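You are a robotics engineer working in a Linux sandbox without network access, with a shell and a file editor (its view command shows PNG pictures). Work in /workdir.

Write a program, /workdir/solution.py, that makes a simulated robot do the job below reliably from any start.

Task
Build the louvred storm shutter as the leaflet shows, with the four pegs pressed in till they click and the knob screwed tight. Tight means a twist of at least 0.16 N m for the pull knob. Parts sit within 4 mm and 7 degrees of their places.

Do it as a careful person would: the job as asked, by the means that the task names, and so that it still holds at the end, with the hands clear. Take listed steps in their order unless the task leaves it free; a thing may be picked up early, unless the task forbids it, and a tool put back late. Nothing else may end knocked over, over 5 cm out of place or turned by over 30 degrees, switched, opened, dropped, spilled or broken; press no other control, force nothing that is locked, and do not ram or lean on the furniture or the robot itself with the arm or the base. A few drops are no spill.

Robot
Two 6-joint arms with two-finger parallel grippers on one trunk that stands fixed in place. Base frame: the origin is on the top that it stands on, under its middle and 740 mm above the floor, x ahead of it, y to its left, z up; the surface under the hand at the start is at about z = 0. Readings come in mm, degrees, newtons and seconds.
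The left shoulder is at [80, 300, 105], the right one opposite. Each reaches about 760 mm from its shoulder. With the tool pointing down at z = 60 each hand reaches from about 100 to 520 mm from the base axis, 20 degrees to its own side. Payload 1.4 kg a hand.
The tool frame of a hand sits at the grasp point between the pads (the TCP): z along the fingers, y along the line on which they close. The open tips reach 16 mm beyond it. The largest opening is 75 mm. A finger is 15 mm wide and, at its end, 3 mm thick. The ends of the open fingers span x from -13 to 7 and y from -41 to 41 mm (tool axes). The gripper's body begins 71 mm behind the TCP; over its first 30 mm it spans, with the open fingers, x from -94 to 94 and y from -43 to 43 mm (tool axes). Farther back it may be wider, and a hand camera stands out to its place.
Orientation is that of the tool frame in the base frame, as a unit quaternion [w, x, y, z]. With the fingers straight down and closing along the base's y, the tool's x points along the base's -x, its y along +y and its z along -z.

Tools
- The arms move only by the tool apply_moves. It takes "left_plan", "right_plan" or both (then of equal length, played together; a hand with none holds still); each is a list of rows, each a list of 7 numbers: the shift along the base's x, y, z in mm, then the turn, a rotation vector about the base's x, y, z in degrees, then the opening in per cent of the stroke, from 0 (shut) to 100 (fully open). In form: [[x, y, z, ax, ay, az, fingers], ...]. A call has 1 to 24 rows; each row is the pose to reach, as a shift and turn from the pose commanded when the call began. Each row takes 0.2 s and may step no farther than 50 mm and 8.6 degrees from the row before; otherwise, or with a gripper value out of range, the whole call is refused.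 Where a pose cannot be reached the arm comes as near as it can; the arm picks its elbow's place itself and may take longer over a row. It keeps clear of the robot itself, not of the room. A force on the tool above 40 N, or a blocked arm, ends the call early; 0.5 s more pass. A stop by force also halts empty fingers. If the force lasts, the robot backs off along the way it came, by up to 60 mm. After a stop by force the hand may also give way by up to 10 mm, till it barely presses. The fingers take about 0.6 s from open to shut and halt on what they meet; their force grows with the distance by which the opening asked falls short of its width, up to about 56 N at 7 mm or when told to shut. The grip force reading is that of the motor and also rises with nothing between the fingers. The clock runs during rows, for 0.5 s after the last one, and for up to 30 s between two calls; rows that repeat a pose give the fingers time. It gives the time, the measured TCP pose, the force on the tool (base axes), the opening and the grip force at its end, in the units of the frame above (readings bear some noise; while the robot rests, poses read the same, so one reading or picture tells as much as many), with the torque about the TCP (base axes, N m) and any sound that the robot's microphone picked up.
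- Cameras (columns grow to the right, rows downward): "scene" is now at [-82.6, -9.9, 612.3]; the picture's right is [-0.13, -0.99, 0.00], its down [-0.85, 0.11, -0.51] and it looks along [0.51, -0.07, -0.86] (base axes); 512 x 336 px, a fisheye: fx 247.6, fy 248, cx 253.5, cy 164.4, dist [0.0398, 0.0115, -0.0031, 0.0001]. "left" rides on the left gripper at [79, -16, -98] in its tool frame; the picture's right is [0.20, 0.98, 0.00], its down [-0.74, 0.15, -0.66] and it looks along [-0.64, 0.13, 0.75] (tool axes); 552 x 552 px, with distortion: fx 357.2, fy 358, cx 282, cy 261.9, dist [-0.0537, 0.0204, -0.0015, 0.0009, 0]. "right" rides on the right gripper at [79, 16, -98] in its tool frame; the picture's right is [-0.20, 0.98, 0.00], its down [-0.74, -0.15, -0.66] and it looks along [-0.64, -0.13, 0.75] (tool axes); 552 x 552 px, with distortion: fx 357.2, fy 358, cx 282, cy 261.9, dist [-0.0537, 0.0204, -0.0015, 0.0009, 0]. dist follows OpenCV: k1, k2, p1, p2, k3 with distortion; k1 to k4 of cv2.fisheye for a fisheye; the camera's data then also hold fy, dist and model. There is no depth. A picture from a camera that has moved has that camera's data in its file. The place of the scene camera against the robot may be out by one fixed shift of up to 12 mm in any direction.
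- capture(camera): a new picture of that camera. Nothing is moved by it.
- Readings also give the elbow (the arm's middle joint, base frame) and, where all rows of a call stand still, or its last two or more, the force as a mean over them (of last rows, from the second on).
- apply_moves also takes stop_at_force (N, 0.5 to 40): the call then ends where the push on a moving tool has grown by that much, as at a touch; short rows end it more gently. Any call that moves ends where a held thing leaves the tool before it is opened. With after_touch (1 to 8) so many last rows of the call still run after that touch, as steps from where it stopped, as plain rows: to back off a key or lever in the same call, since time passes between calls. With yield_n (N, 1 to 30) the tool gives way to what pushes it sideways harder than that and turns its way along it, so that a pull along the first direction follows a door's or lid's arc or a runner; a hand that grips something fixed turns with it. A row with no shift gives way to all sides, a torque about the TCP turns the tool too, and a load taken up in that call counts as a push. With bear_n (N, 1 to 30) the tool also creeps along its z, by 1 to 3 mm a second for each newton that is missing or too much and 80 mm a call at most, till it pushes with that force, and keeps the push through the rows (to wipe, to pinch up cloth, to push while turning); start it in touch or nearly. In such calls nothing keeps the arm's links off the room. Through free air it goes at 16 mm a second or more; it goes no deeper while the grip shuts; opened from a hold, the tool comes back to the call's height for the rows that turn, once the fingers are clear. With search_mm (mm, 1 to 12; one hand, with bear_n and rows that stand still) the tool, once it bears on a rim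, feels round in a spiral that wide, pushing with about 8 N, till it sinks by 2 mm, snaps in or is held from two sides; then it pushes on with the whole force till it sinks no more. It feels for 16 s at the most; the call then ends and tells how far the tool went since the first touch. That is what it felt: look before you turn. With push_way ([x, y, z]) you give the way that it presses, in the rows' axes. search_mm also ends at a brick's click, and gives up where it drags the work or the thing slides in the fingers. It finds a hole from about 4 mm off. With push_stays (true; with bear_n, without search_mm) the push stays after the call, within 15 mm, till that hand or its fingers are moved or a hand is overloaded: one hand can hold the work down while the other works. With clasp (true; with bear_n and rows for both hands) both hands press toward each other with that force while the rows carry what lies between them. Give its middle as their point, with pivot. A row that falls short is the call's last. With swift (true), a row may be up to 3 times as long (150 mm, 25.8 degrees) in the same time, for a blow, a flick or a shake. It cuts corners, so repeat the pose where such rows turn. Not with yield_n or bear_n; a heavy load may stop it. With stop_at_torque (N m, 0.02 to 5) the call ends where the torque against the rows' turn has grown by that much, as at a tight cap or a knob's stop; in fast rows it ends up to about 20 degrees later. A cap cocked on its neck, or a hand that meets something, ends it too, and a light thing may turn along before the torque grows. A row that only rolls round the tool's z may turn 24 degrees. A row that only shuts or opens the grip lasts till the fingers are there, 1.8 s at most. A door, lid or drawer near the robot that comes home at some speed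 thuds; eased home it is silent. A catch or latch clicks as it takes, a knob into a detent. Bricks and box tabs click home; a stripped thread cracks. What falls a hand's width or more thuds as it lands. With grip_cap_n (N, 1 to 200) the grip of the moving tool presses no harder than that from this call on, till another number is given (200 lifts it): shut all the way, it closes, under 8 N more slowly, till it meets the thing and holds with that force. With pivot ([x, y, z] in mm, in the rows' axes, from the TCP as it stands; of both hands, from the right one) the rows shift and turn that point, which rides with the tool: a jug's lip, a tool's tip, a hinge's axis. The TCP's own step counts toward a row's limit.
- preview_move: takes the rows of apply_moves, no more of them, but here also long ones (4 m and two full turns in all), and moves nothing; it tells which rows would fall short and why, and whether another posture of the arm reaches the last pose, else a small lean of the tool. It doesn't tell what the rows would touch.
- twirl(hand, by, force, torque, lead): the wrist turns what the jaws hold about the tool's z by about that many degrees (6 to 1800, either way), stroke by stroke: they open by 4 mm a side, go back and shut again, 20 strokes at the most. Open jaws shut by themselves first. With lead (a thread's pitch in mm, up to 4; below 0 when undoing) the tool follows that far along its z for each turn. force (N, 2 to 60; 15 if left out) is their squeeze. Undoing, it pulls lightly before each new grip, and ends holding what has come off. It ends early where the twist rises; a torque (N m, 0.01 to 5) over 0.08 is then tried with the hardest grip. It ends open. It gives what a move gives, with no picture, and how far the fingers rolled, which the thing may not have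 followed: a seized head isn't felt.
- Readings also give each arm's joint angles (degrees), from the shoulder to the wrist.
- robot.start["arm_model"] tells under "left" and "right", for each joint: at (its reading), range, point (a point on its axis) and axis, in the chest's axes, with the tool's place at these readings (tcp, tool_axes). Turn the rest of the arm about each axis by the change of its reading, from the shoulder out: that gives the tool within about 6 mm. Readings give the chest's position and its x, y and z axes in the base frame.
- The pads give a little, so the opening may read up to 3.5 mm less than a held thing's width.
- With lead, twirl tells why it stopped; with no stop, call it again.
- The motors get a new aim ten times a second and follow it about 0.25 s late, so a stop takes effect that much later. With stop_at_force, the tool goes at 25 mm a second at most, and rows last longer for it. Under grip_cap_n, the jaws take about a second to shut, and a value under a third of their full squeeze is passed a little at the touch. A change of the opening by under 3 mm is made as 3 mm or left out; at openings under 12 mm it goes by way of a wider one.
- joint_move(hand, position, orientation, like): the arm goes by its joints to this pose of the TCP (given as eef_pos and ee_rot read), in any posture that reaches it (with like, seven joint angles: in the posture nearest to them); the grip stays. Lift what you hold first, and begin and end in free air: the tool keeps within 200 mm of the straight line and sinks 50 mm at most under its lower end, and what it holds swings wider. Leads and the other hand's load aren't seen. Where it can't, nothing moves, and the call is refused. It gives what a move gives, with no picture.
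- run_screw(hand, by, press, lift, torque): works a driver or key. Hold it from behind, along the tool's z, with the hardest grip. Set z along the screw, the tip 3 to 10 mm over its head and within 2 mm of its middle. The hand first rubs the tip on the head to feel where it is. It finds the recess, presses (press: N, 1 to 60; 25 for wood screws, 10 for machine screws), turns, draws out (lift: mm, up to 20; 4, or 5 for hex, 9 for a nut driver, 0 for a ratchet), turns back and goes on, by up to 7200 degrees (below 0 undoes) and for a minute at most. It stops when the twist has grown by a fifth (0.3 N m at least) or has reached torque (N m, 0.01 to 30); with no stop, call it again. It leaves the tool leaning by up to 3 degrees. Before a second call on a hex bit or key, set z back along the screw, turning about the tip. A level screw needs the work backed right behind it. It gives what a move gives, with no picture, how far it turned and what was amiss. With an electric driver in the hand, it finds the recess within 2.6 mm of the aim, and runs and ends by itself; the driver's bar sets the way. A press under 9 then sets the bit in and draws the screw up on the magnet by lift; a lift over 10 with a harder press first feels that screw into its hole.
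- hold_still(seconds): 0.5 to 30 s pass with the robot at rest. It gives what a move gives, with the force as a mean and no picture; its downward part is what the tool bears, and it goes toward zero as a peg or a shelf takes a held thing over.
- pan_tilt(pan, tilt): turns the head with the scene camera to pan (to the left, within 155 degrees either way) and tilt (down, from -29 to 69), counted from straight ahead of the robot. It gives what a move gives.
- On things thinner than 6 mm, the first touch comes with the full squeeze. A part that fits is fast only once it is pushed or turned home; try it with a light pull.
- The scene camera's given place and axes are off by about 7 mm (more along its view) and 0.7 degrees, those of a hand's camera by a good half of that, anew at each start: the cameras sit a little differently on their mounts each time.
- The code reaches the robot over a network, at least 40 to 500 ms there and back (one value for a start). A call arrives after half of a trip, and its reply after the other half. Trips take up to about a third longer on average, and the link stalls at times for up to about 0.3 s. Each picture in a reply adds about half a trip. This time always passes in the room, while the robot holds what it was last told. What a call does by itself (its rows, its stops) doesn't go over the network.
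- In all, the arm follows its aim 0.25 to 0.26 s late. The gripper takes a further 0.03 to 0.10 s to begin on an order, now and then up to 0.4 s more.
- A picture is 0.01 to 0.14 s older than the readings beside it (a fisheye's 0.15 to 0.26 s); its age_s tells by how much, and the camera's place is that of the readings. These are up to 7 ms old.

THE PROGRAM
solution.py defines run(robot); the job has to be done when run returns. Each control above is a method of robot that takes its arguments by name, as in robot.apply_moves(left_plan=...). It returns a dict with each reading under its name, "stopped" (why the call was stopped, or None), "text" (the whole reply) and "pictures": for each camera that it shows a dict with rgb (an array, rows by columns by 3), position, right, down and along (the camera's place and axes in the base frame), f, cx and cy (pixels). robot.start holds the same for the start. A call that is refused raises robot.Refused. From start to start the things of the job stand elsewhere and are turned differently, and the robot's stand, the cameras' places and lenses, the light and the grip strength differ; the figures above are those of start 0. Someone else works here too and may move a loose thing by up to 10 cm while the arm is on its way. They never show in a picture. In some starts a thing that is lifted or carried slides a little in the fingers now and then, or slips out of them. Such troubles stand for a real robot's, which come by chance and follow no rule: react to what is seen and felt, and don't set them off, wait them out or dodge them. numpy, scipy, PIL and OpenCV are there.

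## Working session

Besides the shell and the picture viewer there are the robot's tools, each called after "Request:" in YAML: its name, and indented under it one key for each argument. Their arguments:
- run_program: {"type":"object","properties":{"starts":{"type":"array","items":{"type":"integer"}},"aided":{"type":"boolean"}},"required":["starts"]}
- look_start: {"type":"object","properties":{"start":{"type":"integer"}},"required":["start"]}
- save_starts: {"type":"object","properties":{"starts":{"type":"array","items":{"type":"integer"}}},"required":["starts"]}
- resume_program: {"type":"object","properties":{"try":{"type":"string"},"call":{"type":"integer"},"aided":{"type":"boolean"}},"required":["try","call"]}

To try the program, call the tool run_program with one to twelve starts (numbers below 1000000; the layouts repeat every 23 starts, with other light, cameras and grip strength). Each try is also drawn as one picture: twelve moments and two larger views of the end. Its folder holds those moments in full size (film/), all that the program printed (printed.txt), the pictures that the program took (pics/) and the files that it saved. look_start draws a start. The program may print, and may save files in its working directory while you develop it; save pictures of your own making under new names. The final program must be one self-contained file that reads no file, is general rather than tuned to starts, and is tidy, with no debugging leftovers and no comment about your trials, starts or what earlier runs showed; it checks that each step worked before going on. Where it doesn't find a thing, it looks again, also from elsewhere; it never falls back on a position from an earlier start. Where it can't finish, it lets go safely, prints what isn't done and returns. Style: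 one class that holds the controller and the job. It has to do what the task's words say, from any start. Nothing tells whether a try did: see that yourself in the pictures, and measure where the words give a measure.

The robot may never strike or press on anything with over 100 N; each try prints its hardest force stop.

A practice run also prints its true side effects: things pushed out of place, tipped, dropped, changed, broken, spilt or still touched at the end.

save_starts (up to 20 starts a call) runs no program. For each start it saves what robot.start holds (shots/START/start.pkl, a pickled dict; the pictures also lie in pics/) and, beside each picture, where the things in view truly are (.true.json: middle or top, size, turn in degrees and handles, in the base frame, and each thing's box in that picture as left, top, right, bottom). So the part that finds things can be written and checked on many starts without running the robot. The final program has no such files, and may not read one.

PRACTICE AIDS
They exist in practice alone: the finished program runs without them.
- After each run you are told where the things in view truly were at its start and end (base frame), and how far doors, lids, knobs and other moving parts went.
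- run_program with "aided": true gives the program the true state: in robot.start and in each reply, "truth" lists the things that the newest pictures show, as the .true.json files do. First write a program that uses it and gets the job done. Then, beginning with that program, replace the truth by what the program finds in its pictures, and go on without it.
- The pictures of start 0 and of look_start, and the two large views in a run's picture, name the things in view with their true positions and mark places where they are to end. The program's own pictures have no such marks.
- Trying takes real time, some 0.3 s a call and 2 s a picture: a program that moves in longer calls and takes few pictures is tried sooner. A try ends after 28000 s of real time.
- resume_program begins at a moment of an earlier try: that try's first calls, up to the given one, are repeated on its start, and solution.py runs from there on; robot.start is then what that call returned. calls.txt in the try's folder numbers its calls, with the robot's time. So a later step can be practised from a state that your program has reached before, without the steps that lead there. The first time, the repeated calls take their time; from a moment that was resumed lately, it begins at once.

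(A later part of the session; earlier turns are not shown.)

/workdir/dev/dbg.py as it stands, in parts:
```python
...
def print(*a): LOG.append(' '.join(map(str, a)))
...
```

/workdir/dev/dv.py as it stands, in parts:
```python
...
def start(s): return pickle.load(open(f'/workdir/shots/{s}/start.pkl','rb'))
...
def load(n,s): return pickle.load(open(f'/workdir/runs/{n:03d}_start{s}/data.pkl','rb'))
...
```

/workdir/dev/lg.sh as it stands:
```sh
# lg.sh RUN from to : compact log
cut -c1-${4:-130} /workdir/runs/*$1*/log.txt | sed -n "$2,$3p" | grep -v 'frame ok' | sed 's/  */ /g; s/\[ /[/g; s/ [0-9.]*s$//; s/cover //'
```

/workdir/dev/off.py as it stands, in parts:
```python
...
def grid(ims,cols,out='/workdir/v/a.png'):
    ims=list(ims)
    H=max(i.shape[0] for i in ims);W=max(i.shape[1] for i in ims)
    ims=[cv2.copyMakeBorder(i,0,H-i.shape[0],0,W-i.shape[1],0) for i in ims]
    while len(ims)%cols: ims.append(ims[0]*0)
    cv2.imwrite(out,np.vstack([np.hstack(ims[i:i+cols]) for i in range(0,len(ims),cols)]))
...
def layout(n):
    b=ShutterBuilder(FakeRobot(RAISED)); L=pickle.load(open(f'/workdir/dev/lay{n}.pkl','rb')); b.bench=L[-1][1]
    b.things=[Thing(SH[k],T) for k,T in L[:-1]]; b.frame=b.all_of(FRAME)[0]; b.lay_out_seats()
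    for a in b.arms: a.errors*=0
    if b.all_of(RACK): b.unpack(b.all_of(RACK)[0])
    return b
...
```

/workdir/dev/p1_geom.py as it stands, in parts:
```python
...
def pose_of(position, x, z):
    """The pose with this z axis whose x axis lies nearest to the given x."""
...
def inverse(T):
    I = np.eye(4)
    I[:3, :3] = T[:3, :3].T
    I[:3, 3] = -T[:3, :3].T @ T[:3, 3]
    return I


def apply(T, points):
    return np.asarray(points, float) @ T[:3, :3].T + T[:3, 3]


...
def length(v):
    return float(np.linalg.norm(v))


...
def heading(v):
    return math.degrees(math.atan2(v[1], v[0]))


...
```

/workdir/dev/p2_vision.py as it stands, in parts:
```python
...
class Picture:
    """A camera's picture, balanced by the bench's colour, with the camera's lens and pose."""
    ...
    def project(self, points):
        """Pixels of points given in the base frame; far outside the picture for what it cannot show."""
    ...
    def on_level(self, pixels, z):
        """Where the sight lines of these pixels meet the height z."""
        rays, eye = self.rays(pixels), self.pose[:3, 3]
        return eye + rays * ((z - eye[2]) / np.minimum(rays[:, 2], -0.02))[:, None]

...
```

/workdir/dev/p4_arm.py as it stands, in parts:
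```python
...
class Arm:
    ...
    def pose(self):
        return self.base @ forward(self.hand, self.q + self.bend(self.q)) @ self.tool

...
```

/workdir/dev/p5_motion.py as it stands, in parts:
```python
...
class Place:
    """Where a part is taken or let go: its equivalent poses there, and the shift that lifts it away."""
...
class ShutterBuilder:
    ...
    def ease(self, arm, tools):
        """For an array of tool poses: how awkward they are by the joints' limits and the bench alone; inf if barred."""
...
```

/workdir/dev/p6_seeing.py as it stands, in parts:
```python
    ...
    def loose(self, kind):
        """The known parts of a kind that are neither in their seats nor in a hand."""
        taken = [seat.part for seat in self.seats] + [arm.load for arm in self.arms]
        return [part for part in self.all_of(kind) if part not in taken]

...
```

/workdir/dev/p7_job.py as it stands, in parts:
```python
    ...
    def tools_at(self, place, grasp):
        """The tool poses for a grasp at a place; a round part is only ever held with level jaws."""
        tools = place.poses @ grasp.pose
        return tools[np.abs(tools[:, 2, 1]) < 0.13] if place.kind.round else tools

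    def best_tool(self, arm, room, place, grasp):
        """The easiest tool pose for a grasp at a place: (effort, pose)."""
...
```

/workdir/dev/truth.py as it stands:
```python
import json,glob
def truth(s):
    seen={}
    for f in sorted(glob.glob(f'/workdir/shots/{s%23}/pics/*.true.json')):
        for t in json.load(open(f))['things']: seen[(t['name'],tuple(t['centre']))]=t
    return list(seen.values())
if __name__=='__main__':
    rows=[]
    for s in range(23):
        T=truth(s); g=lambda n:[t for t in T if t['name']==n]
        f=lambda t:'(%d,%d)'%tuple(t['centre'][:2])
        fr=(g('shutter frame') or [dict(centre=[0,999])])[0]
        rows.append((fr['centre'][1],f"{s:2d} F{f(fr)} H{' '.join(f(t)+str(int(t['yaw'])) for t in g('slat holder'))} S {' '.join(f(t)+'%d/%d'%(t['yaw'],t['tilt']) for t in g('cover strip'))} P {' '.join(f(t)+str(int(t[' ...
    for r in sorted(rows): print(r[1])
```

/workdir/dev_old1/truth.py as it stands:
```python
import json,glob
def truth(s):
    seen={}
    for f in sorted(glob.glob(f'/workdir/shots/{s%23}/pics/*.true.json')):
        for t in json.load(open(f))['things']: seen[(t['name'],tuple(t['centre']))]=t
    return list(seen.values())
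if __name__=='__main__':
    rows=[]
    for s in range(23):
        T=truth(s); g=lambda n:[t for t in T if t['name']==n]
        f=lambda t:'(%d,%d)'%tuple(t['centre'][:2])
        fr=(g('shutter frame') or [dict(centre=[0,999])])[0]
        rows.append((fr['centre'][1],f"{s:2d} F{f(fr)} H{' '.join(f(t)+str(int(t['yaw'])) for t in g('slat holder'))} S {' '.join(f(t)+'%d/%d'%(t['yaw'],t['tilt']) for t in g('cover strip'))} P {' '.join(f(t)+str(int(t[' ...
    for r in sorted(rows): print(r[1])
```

```bash
cd /workdir/dev; for r in 030_start16 030_start12 030_start7; do echo $r; grep -E "now|seated|SETBACK" /workdir/runs/$r/log.txt | sed 's/  */ /g; s/\[ /[/g' | cut -c1-100; done; sh lg.sh 030_start12 1 400 | sed -n '/^slat 3/,/^slat 5/p' | grep -v -E "lowered|miss|slat\* ok" | head -70
```

```text
030_start16
 now [0.79 -20.2 23.1 -0.03 0. 0.06] [30.76 30.61]
 seated [0. -0.47 -0.67 1.31 -0.01 0.14]
 now [0.21 -19.3 21.93 0.1 -0. 0.03] [29.23 29.18]
 seated [-0.06 -0.43 -1.13 1.54 0.04 0.18]
 now [0.2 -19.59 22.29 0.43 -0.09 0.04] [29.59 29.74]
 seated [-0.07 -0.4 -1.13 1.58 0.04 0.17]
 now [0.73 -20.99 24.1 0.27 -0.48 -0.48] [30.8 33.11]
 seated [-0. -0.05 0.3 1.36 -0.02 -0.1 ]
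 now [0.95 -20.71 23.22 0.28 -0.27 -0.22] [30.52 31.7 ]
 seated [-0. -0.25 0.18 1.32 -0.02 -0.05]
 now [0.31 -21.08 23.56 0.33 -0.17 -0.16] [31.2 32. ]
 seated [-0.01 -0.38 0.19 0.9 -0.03 0.01]
 now [1.52 -21.37 25.38 0.05 0.05 -0.07] [33.17 33.2 ]
 seated [-0.12 -0.44 -0.22 1.34 0.06 -0.01]
030_start12
 now [0.21 -19.06 21.39 0.08 0.17 0.38] [29.28 27.99]
 seated [0. -0.81 -0.94 0.3 -0.02 0.2 ]
 now [-0.08 -20.4 23.16 0.09 -0.29 -0.16] [30.31 31.4 ]
 seated [0.08 -0.72 -1.36 0.2 -0.1 0.08]
 now [1.3 -20.22 22.03 0.09 0.36 0.15] [30.51 29.23]
 seated [4.73 -0.55 0.04 1.09 0.02 -0.03]
 seated [0.83 0.54 -1.09 7.3 0.02 0.04]
SETBACK the slat is not in its seat
 now [1. -18.94 21.49 0.44 1.49 1.32] [32.03 25.23]
 seated [-0. -0.66 0.08 0.36 -0.05 -0.22]
SETBACK the slat is not where it was
 now [-0.2 -19.98 22.91 0.3 0.23 0. ] [30.7 30.09]
 seated [-0.11 -0.41 0.04 1.13 -0.03 -0.09]
 now [0.28 -19.59 22.66 0.18 0.08 -0.18] [29.86 30.03]
 seated [1.45 -0.31 0.08 1.08 -0.03 -0.13]
 now [-2.02 -19.39 22.66 0.11 -0.01 0.03] [29.84 29.81]
 seated [2.54 -0.35 0.1 1.07 0. -0.05]
 now [-1.11 -22.62 29.27 0.6 -0.77 -0.07] [35.88 38.04]
 seated [0.01 -0.41 0.15 1.12 -0.06 -0.08]
030_start7
 now [1.79 -21.09 23.66 0.01 -0.38 -0.21] [30.95 32.41]
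 seated [-0.03 -0.1 0.21 1.13 0.01 0.09]
 now [1.42 -21.18 24.64 -0.16 -0.74 -0.69] [30.77 34.21]
 seated [-0.06 -0.46 -0.21 0.46 0.05 0.1 ]
SETBACK the right arm was stopped: out of reach
 now [-0.76 -19.7 21.97 -0.07 -0.04 0.15] [29.61 29.38]
 seated [-0.31 -0.51 -0.83 0.65 0.05 0.14]
 now [0.17 -19.44 22.37 -0.17 0.01 -0.04] [29.61 29.66]
 seated [-0.21 -0.51 -0.56 0.57 0.04 0.04]
 now [-0.56 -19.3 21.58 -0.2 -0.05 0.19] [29.09 28.79]
 seated [-0.26 -0.56 -0.69 0.62 0.06 0.02]
 now [-0.92 -19.44 21.97 -0.22 0.14 0.4 ] [29.96 28.7 ]
 seated [-0.3 -0.47 -0.61 0.48 0.06 -0.05]
 now [0.08 -20.07 23.35 -0.12 -0.83 -0.11] [29.58 32. ]
 seated [-0.17 -0.45 -0.04 1.03 0.05 -0.12]
slat 3 t187 call79
 look_at [404. 352. 29.] slat
 #23 l slat ok n199 0.93/0.8 x1 d [1.7 0.4 -1.8 0.3 -1. -0.2]
 plan @[406. 353.]>L3>R6>@[317. 60.] t194
 #24 l slat ok n187 1.00/1.0 x1 d [1.9 0.6 -0.7 -0.1 -0.1 -0. ]
 #25 l slat ok n205 0.96/0.9 x1 d [0.1 0.2 -0.1 -0.1 -0. -0. ]
 plan @[406. 352.]>Lh>R6>@[317. 60.] t209
 #28 r slat ok n162 0.84/0.6 x1 d [0.1 0.9 -0.1 -0.6 0.4 0.6]
 #29 r slat ok n167 0.82/0.6 x1 d [-0.4 -0. 0.1 0. 0. 0.1]
 plan @[397. -110.]>Rh>@[317. 60.] t237
 now [1.3 -20.22 22.03 0.09 0.36 0.15] [30.51 29.23]
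 #34 r slat ok n83 0.97/0.5 x9 d [4.7 -0.5 -0.3 1.1 0. -0. ]
 seated [4.73 -0.55 0.04 1.09 0.02 -0.03]
 #35 l slat ok n137 1.00/0.8 x9 d [-3.9 1.6 -0.2 6.2 -0.1 0.1]
 seated [0.83 0.54 -1.09 7.3 0.02 0.04]
SETBACK the slat is not in its seat
slat 3 t283 call127
 plan @[318. 67.]>R5>@[317. 60.] t283
 #36 r slat ok n64 1.00/0.4 x9 d [-0.1 0.4 0.4 -1. 0.1 -0.1]
 #37 r slat ok n103 0.62/0.5 x11 d [0.1 -0.6 -0.3 0.2 -0.2 0.1]
 plan @[318. 27.]>Rh>@[317. 60.] t294
 now [1. -18.94 21.49 0.44 1.49 1.32] [32.03 25.23]
 #41 r slat ok n94 0.94/0.0 x9 d [-0. -0.6 -0.4 0.4 0.1 -0.2]
 seated [-0. -0.66 0.08 0.36 -0.05 -0.22]
slat 4 t313 call147
 look_at [398. 383. 29.] slat
 #42 l frame NO n0 0.00/0.0 x2 d [0. 0. 0. 0. 0. 0.]
 #42 l slat ok n211 0.92/0.8 x1 d [0.9 0.7 -1.2 0.6 -0.4 -0. ]
 plan @[399. 383.]>L3>R6>@[317. 26.] t317
 #43 l slat ok n177 0.99/1.0 x1 d [2.1 0.6 -0.7 -0.4 -0.6 0.1]
 #44 l slat ok n200 0.97/1.0 x1 d [0.5 -0.7 -0.3 -0.2 0.1 -0.2]
 plan @[399. 385.]>Lh>R6>@[317. 26.] t331
 #47 r slat ok n162 0.80/0.9 x1 d [0.1 0.2 1.3 -0.5 0. 0.4]
 #48 r slat NO n73 0.36/0.5 x12 d [0. -0.2 2. 0.5 -0.3 -0.3]
SETBACK the slat is not where it was
slat 4 t352 call167
 plan @[399. -115.]>Lh>R6>@[317. 26.] t352
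 #50 r slat ok n177 0.88/1.0 x9 d [-3.1 1.6 2.4 -0.8 0.1 0.5]
 #51 r slat ok n175 0.88/0.8 x1 d [0. -0.3 0.1 0.3 -0.1 -0.1]
 plan @[396. -112.]>Rh>@[317. 26.] t384
 now [-0.2 -19.98 22.91 0.3 0.23 0. ] [30.7 30.09]
 #56 r slat ok n70 0.97/0.0 x9 d [-0.1 -0.4 -0.2 1.1 0. -0.1]
 seated [-0.11 -0.41 0.04 1.13 -0.03 -0.09]
slat 5 t418 call203
```

```bash
cd /workdir/dev; cat t15.py t23.py tl.py; time python t15.py 0 1 6 2>&1 | cut -c1-330
```

```text
from off import *
for n in map(int,sys.argv[1:]):
    b=layout(n); line=f'{n:2d}:'; t0=time.time()
    for seat in b.seats:
        parts=sorted(b.loose(seat.kind),key=lambda p:p.pose[1,3])[:1 if seat.kind is SLAT else None]
        if not parts: line+=' -'; continue
        try:
            part,chain=b.best_plan(parts,seat); line+=' '+chain_text(b,chain); part.pose=seat.home; seat.part=part
        except Setback as e:
            line+=' FAIL'+str(parts[0].pose[:2,3].round()); parts[0].pose=seat.home; seat.part=parts[0]
        if seat.name in('slat 7','cover strip 2','peg 4'): line+=' |'
    print(line,f'{time.time()-t0:.0f}s',flush=True)
from off import *
b=layout(int(sys.argv[1])); k=int(sys.argv[2])
for seat in b.seats[:k]:
    p=sorted(b.loose(seat.kind),key=lambda p:p.pose[1,3])[0]; p.pose=seat.home; seat.part=p
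seat=b.seats[k]; part=sorted(b.loose(seat.kind),key=lambda p:p.pose[1,3])[0]; print(part.pose[:3,3],part.pose[:3,0],seat.home[:3,3])
place=seat if sys.argv[3]=='seat' else Place(part.shape,part.pose)
def why(a,room,q,w):
    balls=a.balls(q,w); e=TOOL_BALLS+len(LINK_BALLS); own,mov=balls[e-3:e],np.delete(balls,range(TOOL_BALLS,e),0); free=np.delete(balls,[e-2,e-1],0)
    d=room.distances(free[:,:3])-free[:,3]; return f'box {d.min():.0f}@{d.argmin()} own {between(mov,own)-20:.0f}'
for a in b.arms:
    room=b.room(a,[part],alone=True)
    for gi in map(int,sys.argv[4].split(',')):
        for T in b.tools_at(place,part.shape.grasps[gi]):
            q=a.joints(T,rough=True)
            if T[2,2]<0 and joint_room(q)>-12: print(a.hand,gi,q.round(),joint_room(q).round(),why(a,room,q,12 if place is seat else part.shape.grasps[gi].opening),'|',joint_room(a.joints(shift(place.away)@T,rough=True)).round(),why(a,room,a.joints(shift(place.away)@T,rough=True),12))
# truth-based layouts -> layN.pkl (true positions; gaps filled from the old surveys)
from off import *
from truth import truth
import shutil
FY={1:-360,11:-310,2:-260,3:-260,4:-260,5:-260,6:-260,14:-260,18:-260,21:-260,15:-210,7:-160,13:-160,17:-160,19:-260,0:-60,22:-60,20:40,12:40,9:40,16:90,8:140,10:240}
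os.makedirs('oldlay',exist_ok=True)
for f in glob.glob('lay*.pkl'):
    if not os.path.exists('oldlay/'+f): shutil.copy(f,'oldlay/'+f)
for n in range(23):
    T=truth(n); g=lambda k:[t for t in T if t['name']==k]; old=pickle.load(open(f'oldlay/lay{n}.pkl','rb'))[:-1] if os.path.exists(f'oldlay/lay{n}.pkl') else []
    P=lambda t,z=None:shift([*t['centre'][:2],t['centre'][2] if z is None else z])@turn(Z*t['yaw'])
    F=shift([263 if n in(11,15) else 313,FY[n],0]); L=[('trunk',np.eye(4)),('wall',shift([0,FY[n]-725,0])),('frame',F),('battens',F),('stud',F)]
    new={'leaflet':[],'rack of slats':[P(t,0)@turn(Z*90) for t in g('slat holder')],'cover strip':[P(t)@turn(X*t['tilt']*(t['tilt']>20)) for t in g('cover strip')],
         'peg':[P(t)@turn(Y*90)@shift(12.5*Z) for t in g('shutter peg')],'knob':[P(t) for t in g('pull knob')],'peg block':[P(t,0)@turn(Z*90) for t in g('peg block')],'rest':[P(t,0)@turn(Z*90) for t in g('bead rest')]}
    if len(g('louvre slat'))==7: new['rack of slats']=[shift(np.mean([t['centre'] for t in g('louvre slat')],0)*[1,1,0])@turn(Z*(g('louvre slat')[0]['yaw']+90))]
    for k,v in new.items():
        for kk,O in old:
            if kk==k and len(v)<SH[k].count and all(length(O[:2,3]-V[:2,3])>45 for V in v) and O[0,3]>-30: v.append(O)
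        if k=='peg':
            for V in v:
                for kk,O in old:
                    if kk==k and length(O[:2,3]-V[:2,3])<45 and O is not V: V[:]=V if O[:3,2]@V[:3,2]>0 else V@shift(-12.5*Z)@turn(X*180)@shift(12.5*Z)
        if k=='leaflet' and not v: v.append(pose_of([625,FY[n]+10,0],-Y,Z))
        if k=='rack of slats' and not v: v.append(shift([330,FY[n]+350,0])); print(n,'no rack')
        L+=[(k,V) for V in v]
    bench=(MAP[...,1]>FY[n]-715)&(MAP[...,1]<FY[n]+700)
    pickle.dump(L+[('bench',bench)],open(f'lay{n}.pkl','wb'))
 0: L5>R4 L5>R4 L5>R4 L5>R4 L5>R4 L5>R4 L5>R4 | R10>@>R2 R5 | R10>@>R1 R16>@>R2 FAIL[ 498. -174.] FAIL[  17. -169.] | R5>@>L0 25s
 1: R4 R4 R3 R3 R2 R2 L4>R1 | R3 R3 | R16>@>R1 R24>@>R1 R6>@>L1 FAIL[ 683. -623.] | R2>@>R0 14s
 6: R3 R3 L2>R5 L2>R5 L5>R4 L4>R3 L4>R2 | R4 R2 | R0 R0 R9>@>L2 R7>@>R1 | FAIL[ 642. -637.] 9s
real	0m49.391s
user	0m49.383s
sys	0m0.199s
```

```bash
cd /workdir/dev; cat > t24.py <<'E'
# why can't a part be picked / seated: lists feasible (hand,grasp) at the pick place and at the seat
from off import *
n,k=int(sys.argv[1]),int(sys.argv[2]); xy=np.array(list(map(float,sys.argv[3].split(','))))
b=layout(n); kind=b.seats[k].kind
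part=min(b.loose(kind),key=lambda p:length(p.pose[:2,3]-xy))
for seat in b.seats[:k]:
    p=[x for x in b.loose(seat.kind) if x is not part][0]; p.pose=seat.home; seat.part=p
seat=b.seats[k]; print('part',part.pose[:3,3],'x',part.pose[:3,0],'z',part.pose[:3,2],'seat',seat.home[:3,3])
print([(t.shape.name,t.pose[:2,3].round().tolist(),round(heading(t.pose[:3,0]))) for t in b.things if hasattr(t.shape,'name') and t is not part and length(t.pose[:2,3]-xy)<260])
for nm,place in (('pick',Place(kind,part.pose)),('seat',seat)):
    for a in b.arms:
        room=b.room(a,[part],alone=True); o=[]
        for gi,g in enumerate(kind.grasps):
            if place is seat and not g.final: continue
            t=b.tools_at(place,g); e=b.ease(a,t).min() if len(t) else np.inf
            if e<np.inf: o.append(f'{gi}:{e:.1f}/{b.best_tool(a,room,place,g)[0]:.1f}')
        print(nm,a.hand,' '.join(o))
E
for a in "0 11 498,-174" "0 12 17,-169" "1 12 683,-623" "6 13 642,-637" "11 7 552,-689" "11 9 444,-791" "13 9 69,-421" "18 8 590,-597" "22 8 298,-281"; do echo "== $a"; python t24.py $a; done
```

```text
== 0 11 498,-174
part [ 498.14 -173.89    8.  ] x [ 0.  0. -1.] z [-0.31 -0.95 -0.  ] seat [223.75  76.2   61.2 ]
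[('frame', [313.0, -60.0], 0), ('leaflet', [530.0, -61.0], -95), ('cover strip', [402.0, -60.0], 90), ('peg', [402.0, -196.0], 0), ('knob', [543.0, -330.0], -124), ('rest', [295.0, -316.0], 1), ('slat', [313.0, 8.0], 0), ('slat', [313.0, -26.0], 0), ('slat', [313.0, -60.0], 0), ('slat', [313.0, -94.0], 0), ('slat', [313.0, -128.0], 0), ('slat', [313.0, -162.0], 0)]
pick left 20:1.3/inf 22:2.2/inf 25:2.3/inf 28:2.2/inf
pick right 0:3.0/inf 1:2.7/inf 2:0.6/inf 3:0.6/inf 4:0.6/inf 12:4.0/inf 13:0.6/inf 14:0.7/inf 15:0.8/inf 16:1.2/inf 20:0.4/inf 21:0.4/inf 22:0.4/inf 23:0.5/inf 24:0.4/inf 25:0.4/inf 26:0.5/inf 27:0.4/inf 28:0.4/inf
seat left 0:0.7/0.8 1:0.6/0.8 2:0.7/1.1 3:0.7/1.1 4:0.7/1.1
seat right 0:0.4/0.5 1:0.3/0.5 2:0.8/1.2 3:0.8/1.1 4:0.9/1.2
== 0 12 17,-169
part [  16.82 -168.81    8.  ] x [-0. -0. -1.] z [-0.97 -0.22  0.  ] seat [ 223.75 -196.2    61.2 ]
[('cover strip', [224.0, -60.0], 90)]
pick left 5:0.9/inf 6:0.9/inf 7:0.9/inf 8:1.0/inf 9:1.1/inf 10:1.4/inf 14:4.2/inf 15:1.9/inf 16:1.5/inf 17:1.2/inf 18:1.1/inf 19:1.0/inf 20:0.3/inf 21:0.4/inf 22:0.3/inf 23:0.4/inf 24:0.4/inf 25:0.3/inf 26:0.4/inf 27:0.4/inf 28:0.3/inf
pick right 0:0.7/inf 1:0.7/inf 7:2.0/inf 8:1.0/inf 9:0.9/inf 10:0.8/inf 11:0.7/inf 12:0.6/inf 14:1.5/inf 15:0.9/inf 16:0.9/inf 17:0.8/inf 18:0.7/inf 19:0.6/inf 29:0.5/inf 30:0.5/inf 31:0.5/inf 32:0.5/inf 33:0.4/inf 34:0.5/inf 35:0.5/inf 36:0.4/inf 37:0.5/inf
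seat left 0:0.3/0.5 1:0.4/0.6 2:1.5/2.5 3:1.5/1.7 4:1.5/1.7
seat right 0:0.9/1.2 1:0.8/1.0 2:0.8/1.4 3:0.8/1.3 4:0.8/1.4
== 1 12 683,-623
part [ 682.85 -622.7     8.  ] x [ 0. -0. -1.] z [ 0.79 -0.62  0.  ] seat [ 223.75 -496.2    61.2 ]
[]
pick left 
pick right 
seat left 
seat right 0:0.7/0.9 1:0.6/0.8 2:0.7/1.0 3:0.7/1.1 4:0.7/1.2
== 6 13 642,-637
part [ 642. -637.   14.] x [0.97 0.26 0.  ] z [0. 0. 1.] seat [ 313.  -101.    64.2]
[]
pick left 
pick right 1:1.4/inf 2:3.5/inf
seat left 0:3.5/inf
seat right 0:0.8/1.5
== 11 7 552,-689
part [ 552. -689.    6.] x [-0.93 -0.36  0.  ] z [0. 0. 1.] seat [ 352.25 -310.     47.6 ]
[('peg', [444.0, -791.0], -12)]
pick left 
pick right 
seat left 
seat right 1:2.2/2.8 2:1.4/2.1 3:1.1/1.8 4:0.9/1.6 5:0.8/1.5 6:0.8/1.4
== 11 9 444,-791
part [ 444.23 -790.6     8.  ] x [ 0. -0. -1.] z [ 0.98 -0.21  0.  ] seat [ 352.25 -173.8    61.2 ]
[('peg', [265.0, -755.0], 89)]
pick left 
pick right 5:1.5/inf 29:3.5/inf
seat left 0:0.4/0.6 1:0.4/0.6 2:2.0/2.1 3:1.9/2.1 4:1.9/2.7
seat right 0:0.5/0.8 1:0.5/0.7 2:0.7/1.1 3:0.7/1.1 4:0.7/1.1
== 13 9 69,-421
part [  68.86 -421.33    8.  ] x [-0.  0. -1.] z [-0.89  0.45  0.  ] seat [402.25 -23.8   61.2 ]
[('rest', [289.0, -445.0], -4)]
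pick left 
pick right 2:1.3/inf 3:2.2/inf 10:1.3/inf 11:1.1/inf 12:1.5/inf 13:1.0/inf 14:0.9/inf 15:0.8/inf 16:0.6/inf 17:0.6/inf 18:0.6/inf 19:0.6/inf 20:0.5/inf 21:0.5/inf 22:0.5/inf 23:0.5/inf 24:0.5/inf 25:0.5/inf 26:0.5/inf 27:0.5/inf 28:0.5/inf 29:1.7/inf 30:1.8/inf 31:1.7/inf 32:1.7/inf 33:1.9/inf 34:1.8/inf 35:1.7/inf 36:1.9/inf 37:1.8/inf
seat left 0:0.3/0.5 1:0.3/0.5 2:1.0/1.6 3:1.1/1.6 4:1.1/1.6
seat right 0:0.3/0.6 1:0.3/0.5 2:0.9/inf 3:0.9/4.3 4:0.9/1.4
== 18 8 590,-597
part [ 590. -597.    6.] x [0.1  0.99 0.  ] z [0. 0. 1.] seat [ 223.75 -260.     47.6 ]
[('peg', [491.0, -414.0], 58), ('rest', [360.0, -536.0], 5)]
pick left 
pick right 
seat left 0:0.6/1.1 1:1.1/2.6
seat right 1:3.3/4.5 2:1.4/2.6 3:1.1/2.1 4:1.0/1.9 5:0.9/1.6 6:0.9/1.5
== 22 8 298,-281
part [ 298. -281.   18.] x [-0.99  0.12  0.  ] z [0.06 0.47 0.88] seat [223.75 -60.    47.6 ]
[('frame', [313.0, -60.0], 0), ('cover strip', [402.0, -60.0], 90), ('peg', [554.0, -300.0], -148), ('peg block', [293.0, -445.0], 0), ('rest', [338.0, -335.0], 0), ('slat', [313.0, -26.0], 0), ('slat', [313.0, -60.0], 0), ('slat', [313.0, -94.0], 0), ('slat', [313.0, -128.0], 0), ('slat', [313.0, -162.0], 0)]
pick left 0:0.8/inf 1:0.9/inf 2:1.1/inf 3:2.0/inf 7:0.8/inf 8:0.9/inf 9:1.3/inf 12:3.5/inf
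pick right 0:0.6/inf 1:0.6/inf 2:0.6/inf 3:0.7/inf 4:0.9/inf 5:1.2/inf 6:2.0/inf 7:0.8/inf 8:0.5/inf 9:0.5/inf 10:0.6/inf 11:1.0/inf 12:3.1/inf 13:2.2/inf 14:0.7/inf 15:0.6/inf 16:0.8/inf 17:1.9/inf
seat left 0:0.4/0.8 1:0.4/0.9 2:0.5/1.1 3:0.7/1.6 4:1.3/inf
seat right 0:0.5/1.0 1:0.5/1.1 2:0.6/1.2 3:0.7/1.4 4:0.8/1.9 5:1.2/3.9 6:2.3/inf
```

```bash
cd /workdir/dev; cat truth.py | head -30; ls /workdir/shots | head -30; python - <<'E'
from truth import truth
import numpy as np
for n in range(23):
    o=[]
    for t in truth(n):
        if t['name'] in('shutter peg','pull knob','cover strip'):
            c=t['centre']; r=min(np.hypot(c[0]-60,c[1]-s*300) for s in(1,-1))
            if r>560 or r<190 or c[2] not in(8,14,20,6) or t['tilt']>5 and t['name']!='shutter peg': o.append(f"{t['name'].split()[-1]}{[round(x) for x in c]} r{r:.0f} t{t['tilt']:.0f}")
    print(n,'; '.join(o))
E
python - <<'E'
import cv2,numpy as np,glob
ims=[]
for n,(x,y) in ((0,(330,270)),(13,(420,250)),(22,(350,150))):
    f=sorted(glob.glob(f'/workdir/shots/{n}/pics/*scene.png'))[0]; im=cv2.imread(f); im=cv2.copyMakeBorder(im,100,100,100,100,0)[y+100-70:y+100+70,x+100-80:x+100+80]
    ims.append(cv2.resize(np.clip((im/255.)**.7*280,0,255).astype(np.uint8),None,fx=3,fy=3,interpolation=cv2.INTER_CUBIC))
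cv2.imwrite('/workdir/v/a.png',np.hstack(ims))
E
```

```text
import json,glob
def truth(s):
    seen={}
    for f in sorted(glob.glob(f'/workdir/shots/{s%23}/pics/*.true.json')):
        for t in json.load(open(f))['things']: seen[(t['name'],tuple(t['centre']))]=t
    return list(seen.values())
if __name__=='__main__':
    rows=[]
    for s in range(23):
        T=truth(s); g=lambda n:[t for t in T if t['name']==n]
        f=lambda t:'(%d,%d)'%tuple(t['centre'][:2])
        fr=(g('shutter frame') or [dict(centre=[0,999])])[0]
        rows.append((fr['centre'][1],f"{s:2d} F{f(fr)} H{' '.join(f(t)+str(int(t['yaw'])) for t in g('slat holder'))} S {' '.join(f(t)+'%d/%d'%(t['yaw'],t['tilt']) for t in g('cover strip'))} P {' '.join(f(t)+str(int(t['yaw'])) for t in g('shutter peg'))} K {' '.join(f(t) for t in g('pull knob'))}"))
    for r in sorted(rows): print(r[1])
0
1
10
11
12
13
14
15
16
17
18
19
2
20
21
22
3
4
5
6
7
8
9
0 peg[29, -166, 8] r138 t90
1 peg[673, -615, 8] r689 t90; peg[217, -848, 8] r570 t90; knob[407, -836, 14] r639 t0
2 strip[225, -487, 19] r249 t5
3 peg[110, -451, 8] r159 t90
4 strip[188, -491, 16] r230 t4; peg[412, -743, 8] r566 t90; peg[558, -669, 8] r620 t90
5 peg[42, -477, 8] r178 t90
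6 peg[91, -436, 8] r139 t90; knob[642, -637, 14] r673 t0
7 
8 strip[210, -72, 10] r273 t90; peg[186, -317, 8] r127 t90
9 peg[91, -124, 8] r179 t90; peg[26, -140, 8] r164 t90
10 strip[462, -118, 14] r441 t14; peg[175, -244, 8] r128 t90; knob[655, -6, 14] r664 t0
11 strip[168, -630, 18] r347 t5; strip[552, -689, 6] r627 t0; peg[50, -449, 8] r149 t90; peg[432, -788, 8] r614 t90
12 peg[48, -143, 8] r157 t90
13 peg[80, -427, 8] r129 t90
14 
15 strip[143, -438, 17] r161 t4
16 
17 
18 strip[590, -597, 6] r608 t0
19 knob[538, -596, 14] r562 t0
20 peg[103, -433, 8] r140 t90
21 
22 strip[298, -281, 18] r239 t28; knob[614, -411, 14] r565 t0
```

View /workdir/v/a.png

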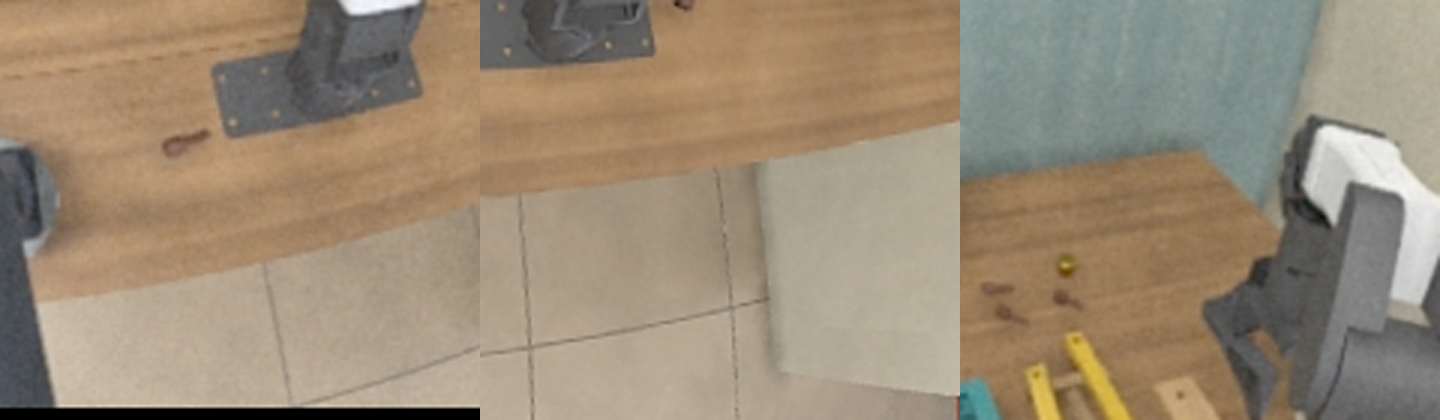

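```bash
cd /workdir/dev; python - <<'E'
from off import *
s=pickle.load(open('/workdir/shots/0/start.pkl','rb')); d=s['pictures']['scene']; p=Picture(d,pose_of(d['position'],d['right'],d['along']))
for z in (0,10,20): print(z,p.on_level([[321.3,221],[326,245.7],[390.7,232.3]],z).round()[:,:2].tolist())
print(p.on_level([[250+185/3,200+143/3]],8))
# hand pictures that show a base
import glob
out=[]
for run in sorted(glob.glob('/workdir/runs/0[23]*/store.pkl')):
    for e in pickle.load(open(run,'rb')):
        if 'balance' not in e: continue
        for y in (300,-300):
            c=apply(inverse(e['pose']),[60,y,20])
            if c[2]>60 and np.abs(c[:2]/c[2]).max()<.62 and c[2]<420: out.append((c[2],run,e,y))
print([(round(o[0]),o[1][14:26],o[2]['n']) for o in out])
ims=[]
for _,run,e,y in sorted(out,key=lambda o:o[0])[:4]:
    p=Picture(e['data'],e['pose']); im=np.clip((e['data']['rgb'][...,::-1]/255.)**.6*280,0,255).astype(np.uint8).copy()
    for z in (0,20): cv2.polylines(im,[p.project(np.array([[24,y-100,z],[96,y-100,z],[96,y+100,z],[24,y+100,z]],float)).astype(np.int32)],True,(0,255,0),1)
    ims.append(im[::-1,::-1])
if ims: grid(ims,2)
E
grep -B3 -A1 "out of reach" /workdir/runs/030_start7/moves.txt | cut -c1-420
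```

```text
0 [[87.0, -211.0], [20.0, -208.0], [18.0, -402.0]]
10 [[84.0, -208.0], [19.0, -205.0], [17.0, -396.0]]
20 [[82.0, -204.0], [17.0, -202.0], [15.0, -389.0]]
[[  20.69 -168.07    8.  ]]
[(387, '020_start16/', 2), (312, '020_start16/', 16), (407, '021_start16/', 7), (406, '022_start16/', 7), (386, '022_start16/', 37), (374, '022_start16/', 38), (371, '022_start16/', 39), (385, '022_start16/', 42), (387, '024_start16/', 21), (376, '024_start16/', 22), (403, '024_start16/', 24), (266, '025_start16/', 57), (269, '026_start16/', 57), (354, '026_start16/', 70), (366, '026_start16/', 71), (345, '026_start16/', 92), (361, '026_start16/', 93), (344, '026_start16/', 94), (337, '026_start16/', 96), (412, '029_start12/', 4), (365, '029_start12/', 7), (402, '029_start16/', 7), (340, '029_start7/s', 7), (365, '029_start7/s', 9), (412, '030_start12/', 4), (362, '030_start12/', 7), (405, '030_start16/', 7), (339, '030_start7/s', 7), (366, '030_start7/s', 9)]
t193.7 r rows4 q[ 25.9 -21.3 155.1   3.9  73.3  43.1] lead[ 0.  -0.1 -0.2 -0.1  0.   0.1] p[ 263.  -121.9   46.7] F[-1.3, -1.5, -1.2] w14.0 
t196.2 r rows9 q[ 16.9 -29.  149.4  19.9  67.   36. ] lead[-0.4 -0.9 -1.1  1.3 -0.9 -0.5] p[ 261.3 -153.1   82.7] F[-0.6, 3.2, -5.6] w14.0 
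t201.1 l rows17 q[-21.2 -17.9 122.7  70.8  49.5  35.6] lead[ 0.4  0.9  0.7  1.1 -1.2  0.9] p[259.2 235.  163.5] F[-2.0, 1.4, 1.4] w74.9 
t205.7 r rows20 q[ 73.   37.   53.3  71.7 126.5  67.1] lead[ 1.1 10.2 -4.1  3.3  2.3  1.6] p[251.3 139.1 150.1] F[-2.3, -10.5, -5.3] w23.9 right hand out of reach, approached as far as the arm can: row 16 (row 16: the arm would meet the other arm; short by 23.0 mm and 3.0 degrees)
t210.7 r rows19 q[  1.6 -40.8 116.6  63.3  92.9   1.5] lead[-2.   0.1 -0.6 -0.3 -3.9 -2.2] p[ 245.3 -313.3  222.6] F[0.6, 0.9, 3.2] w23.9 
```

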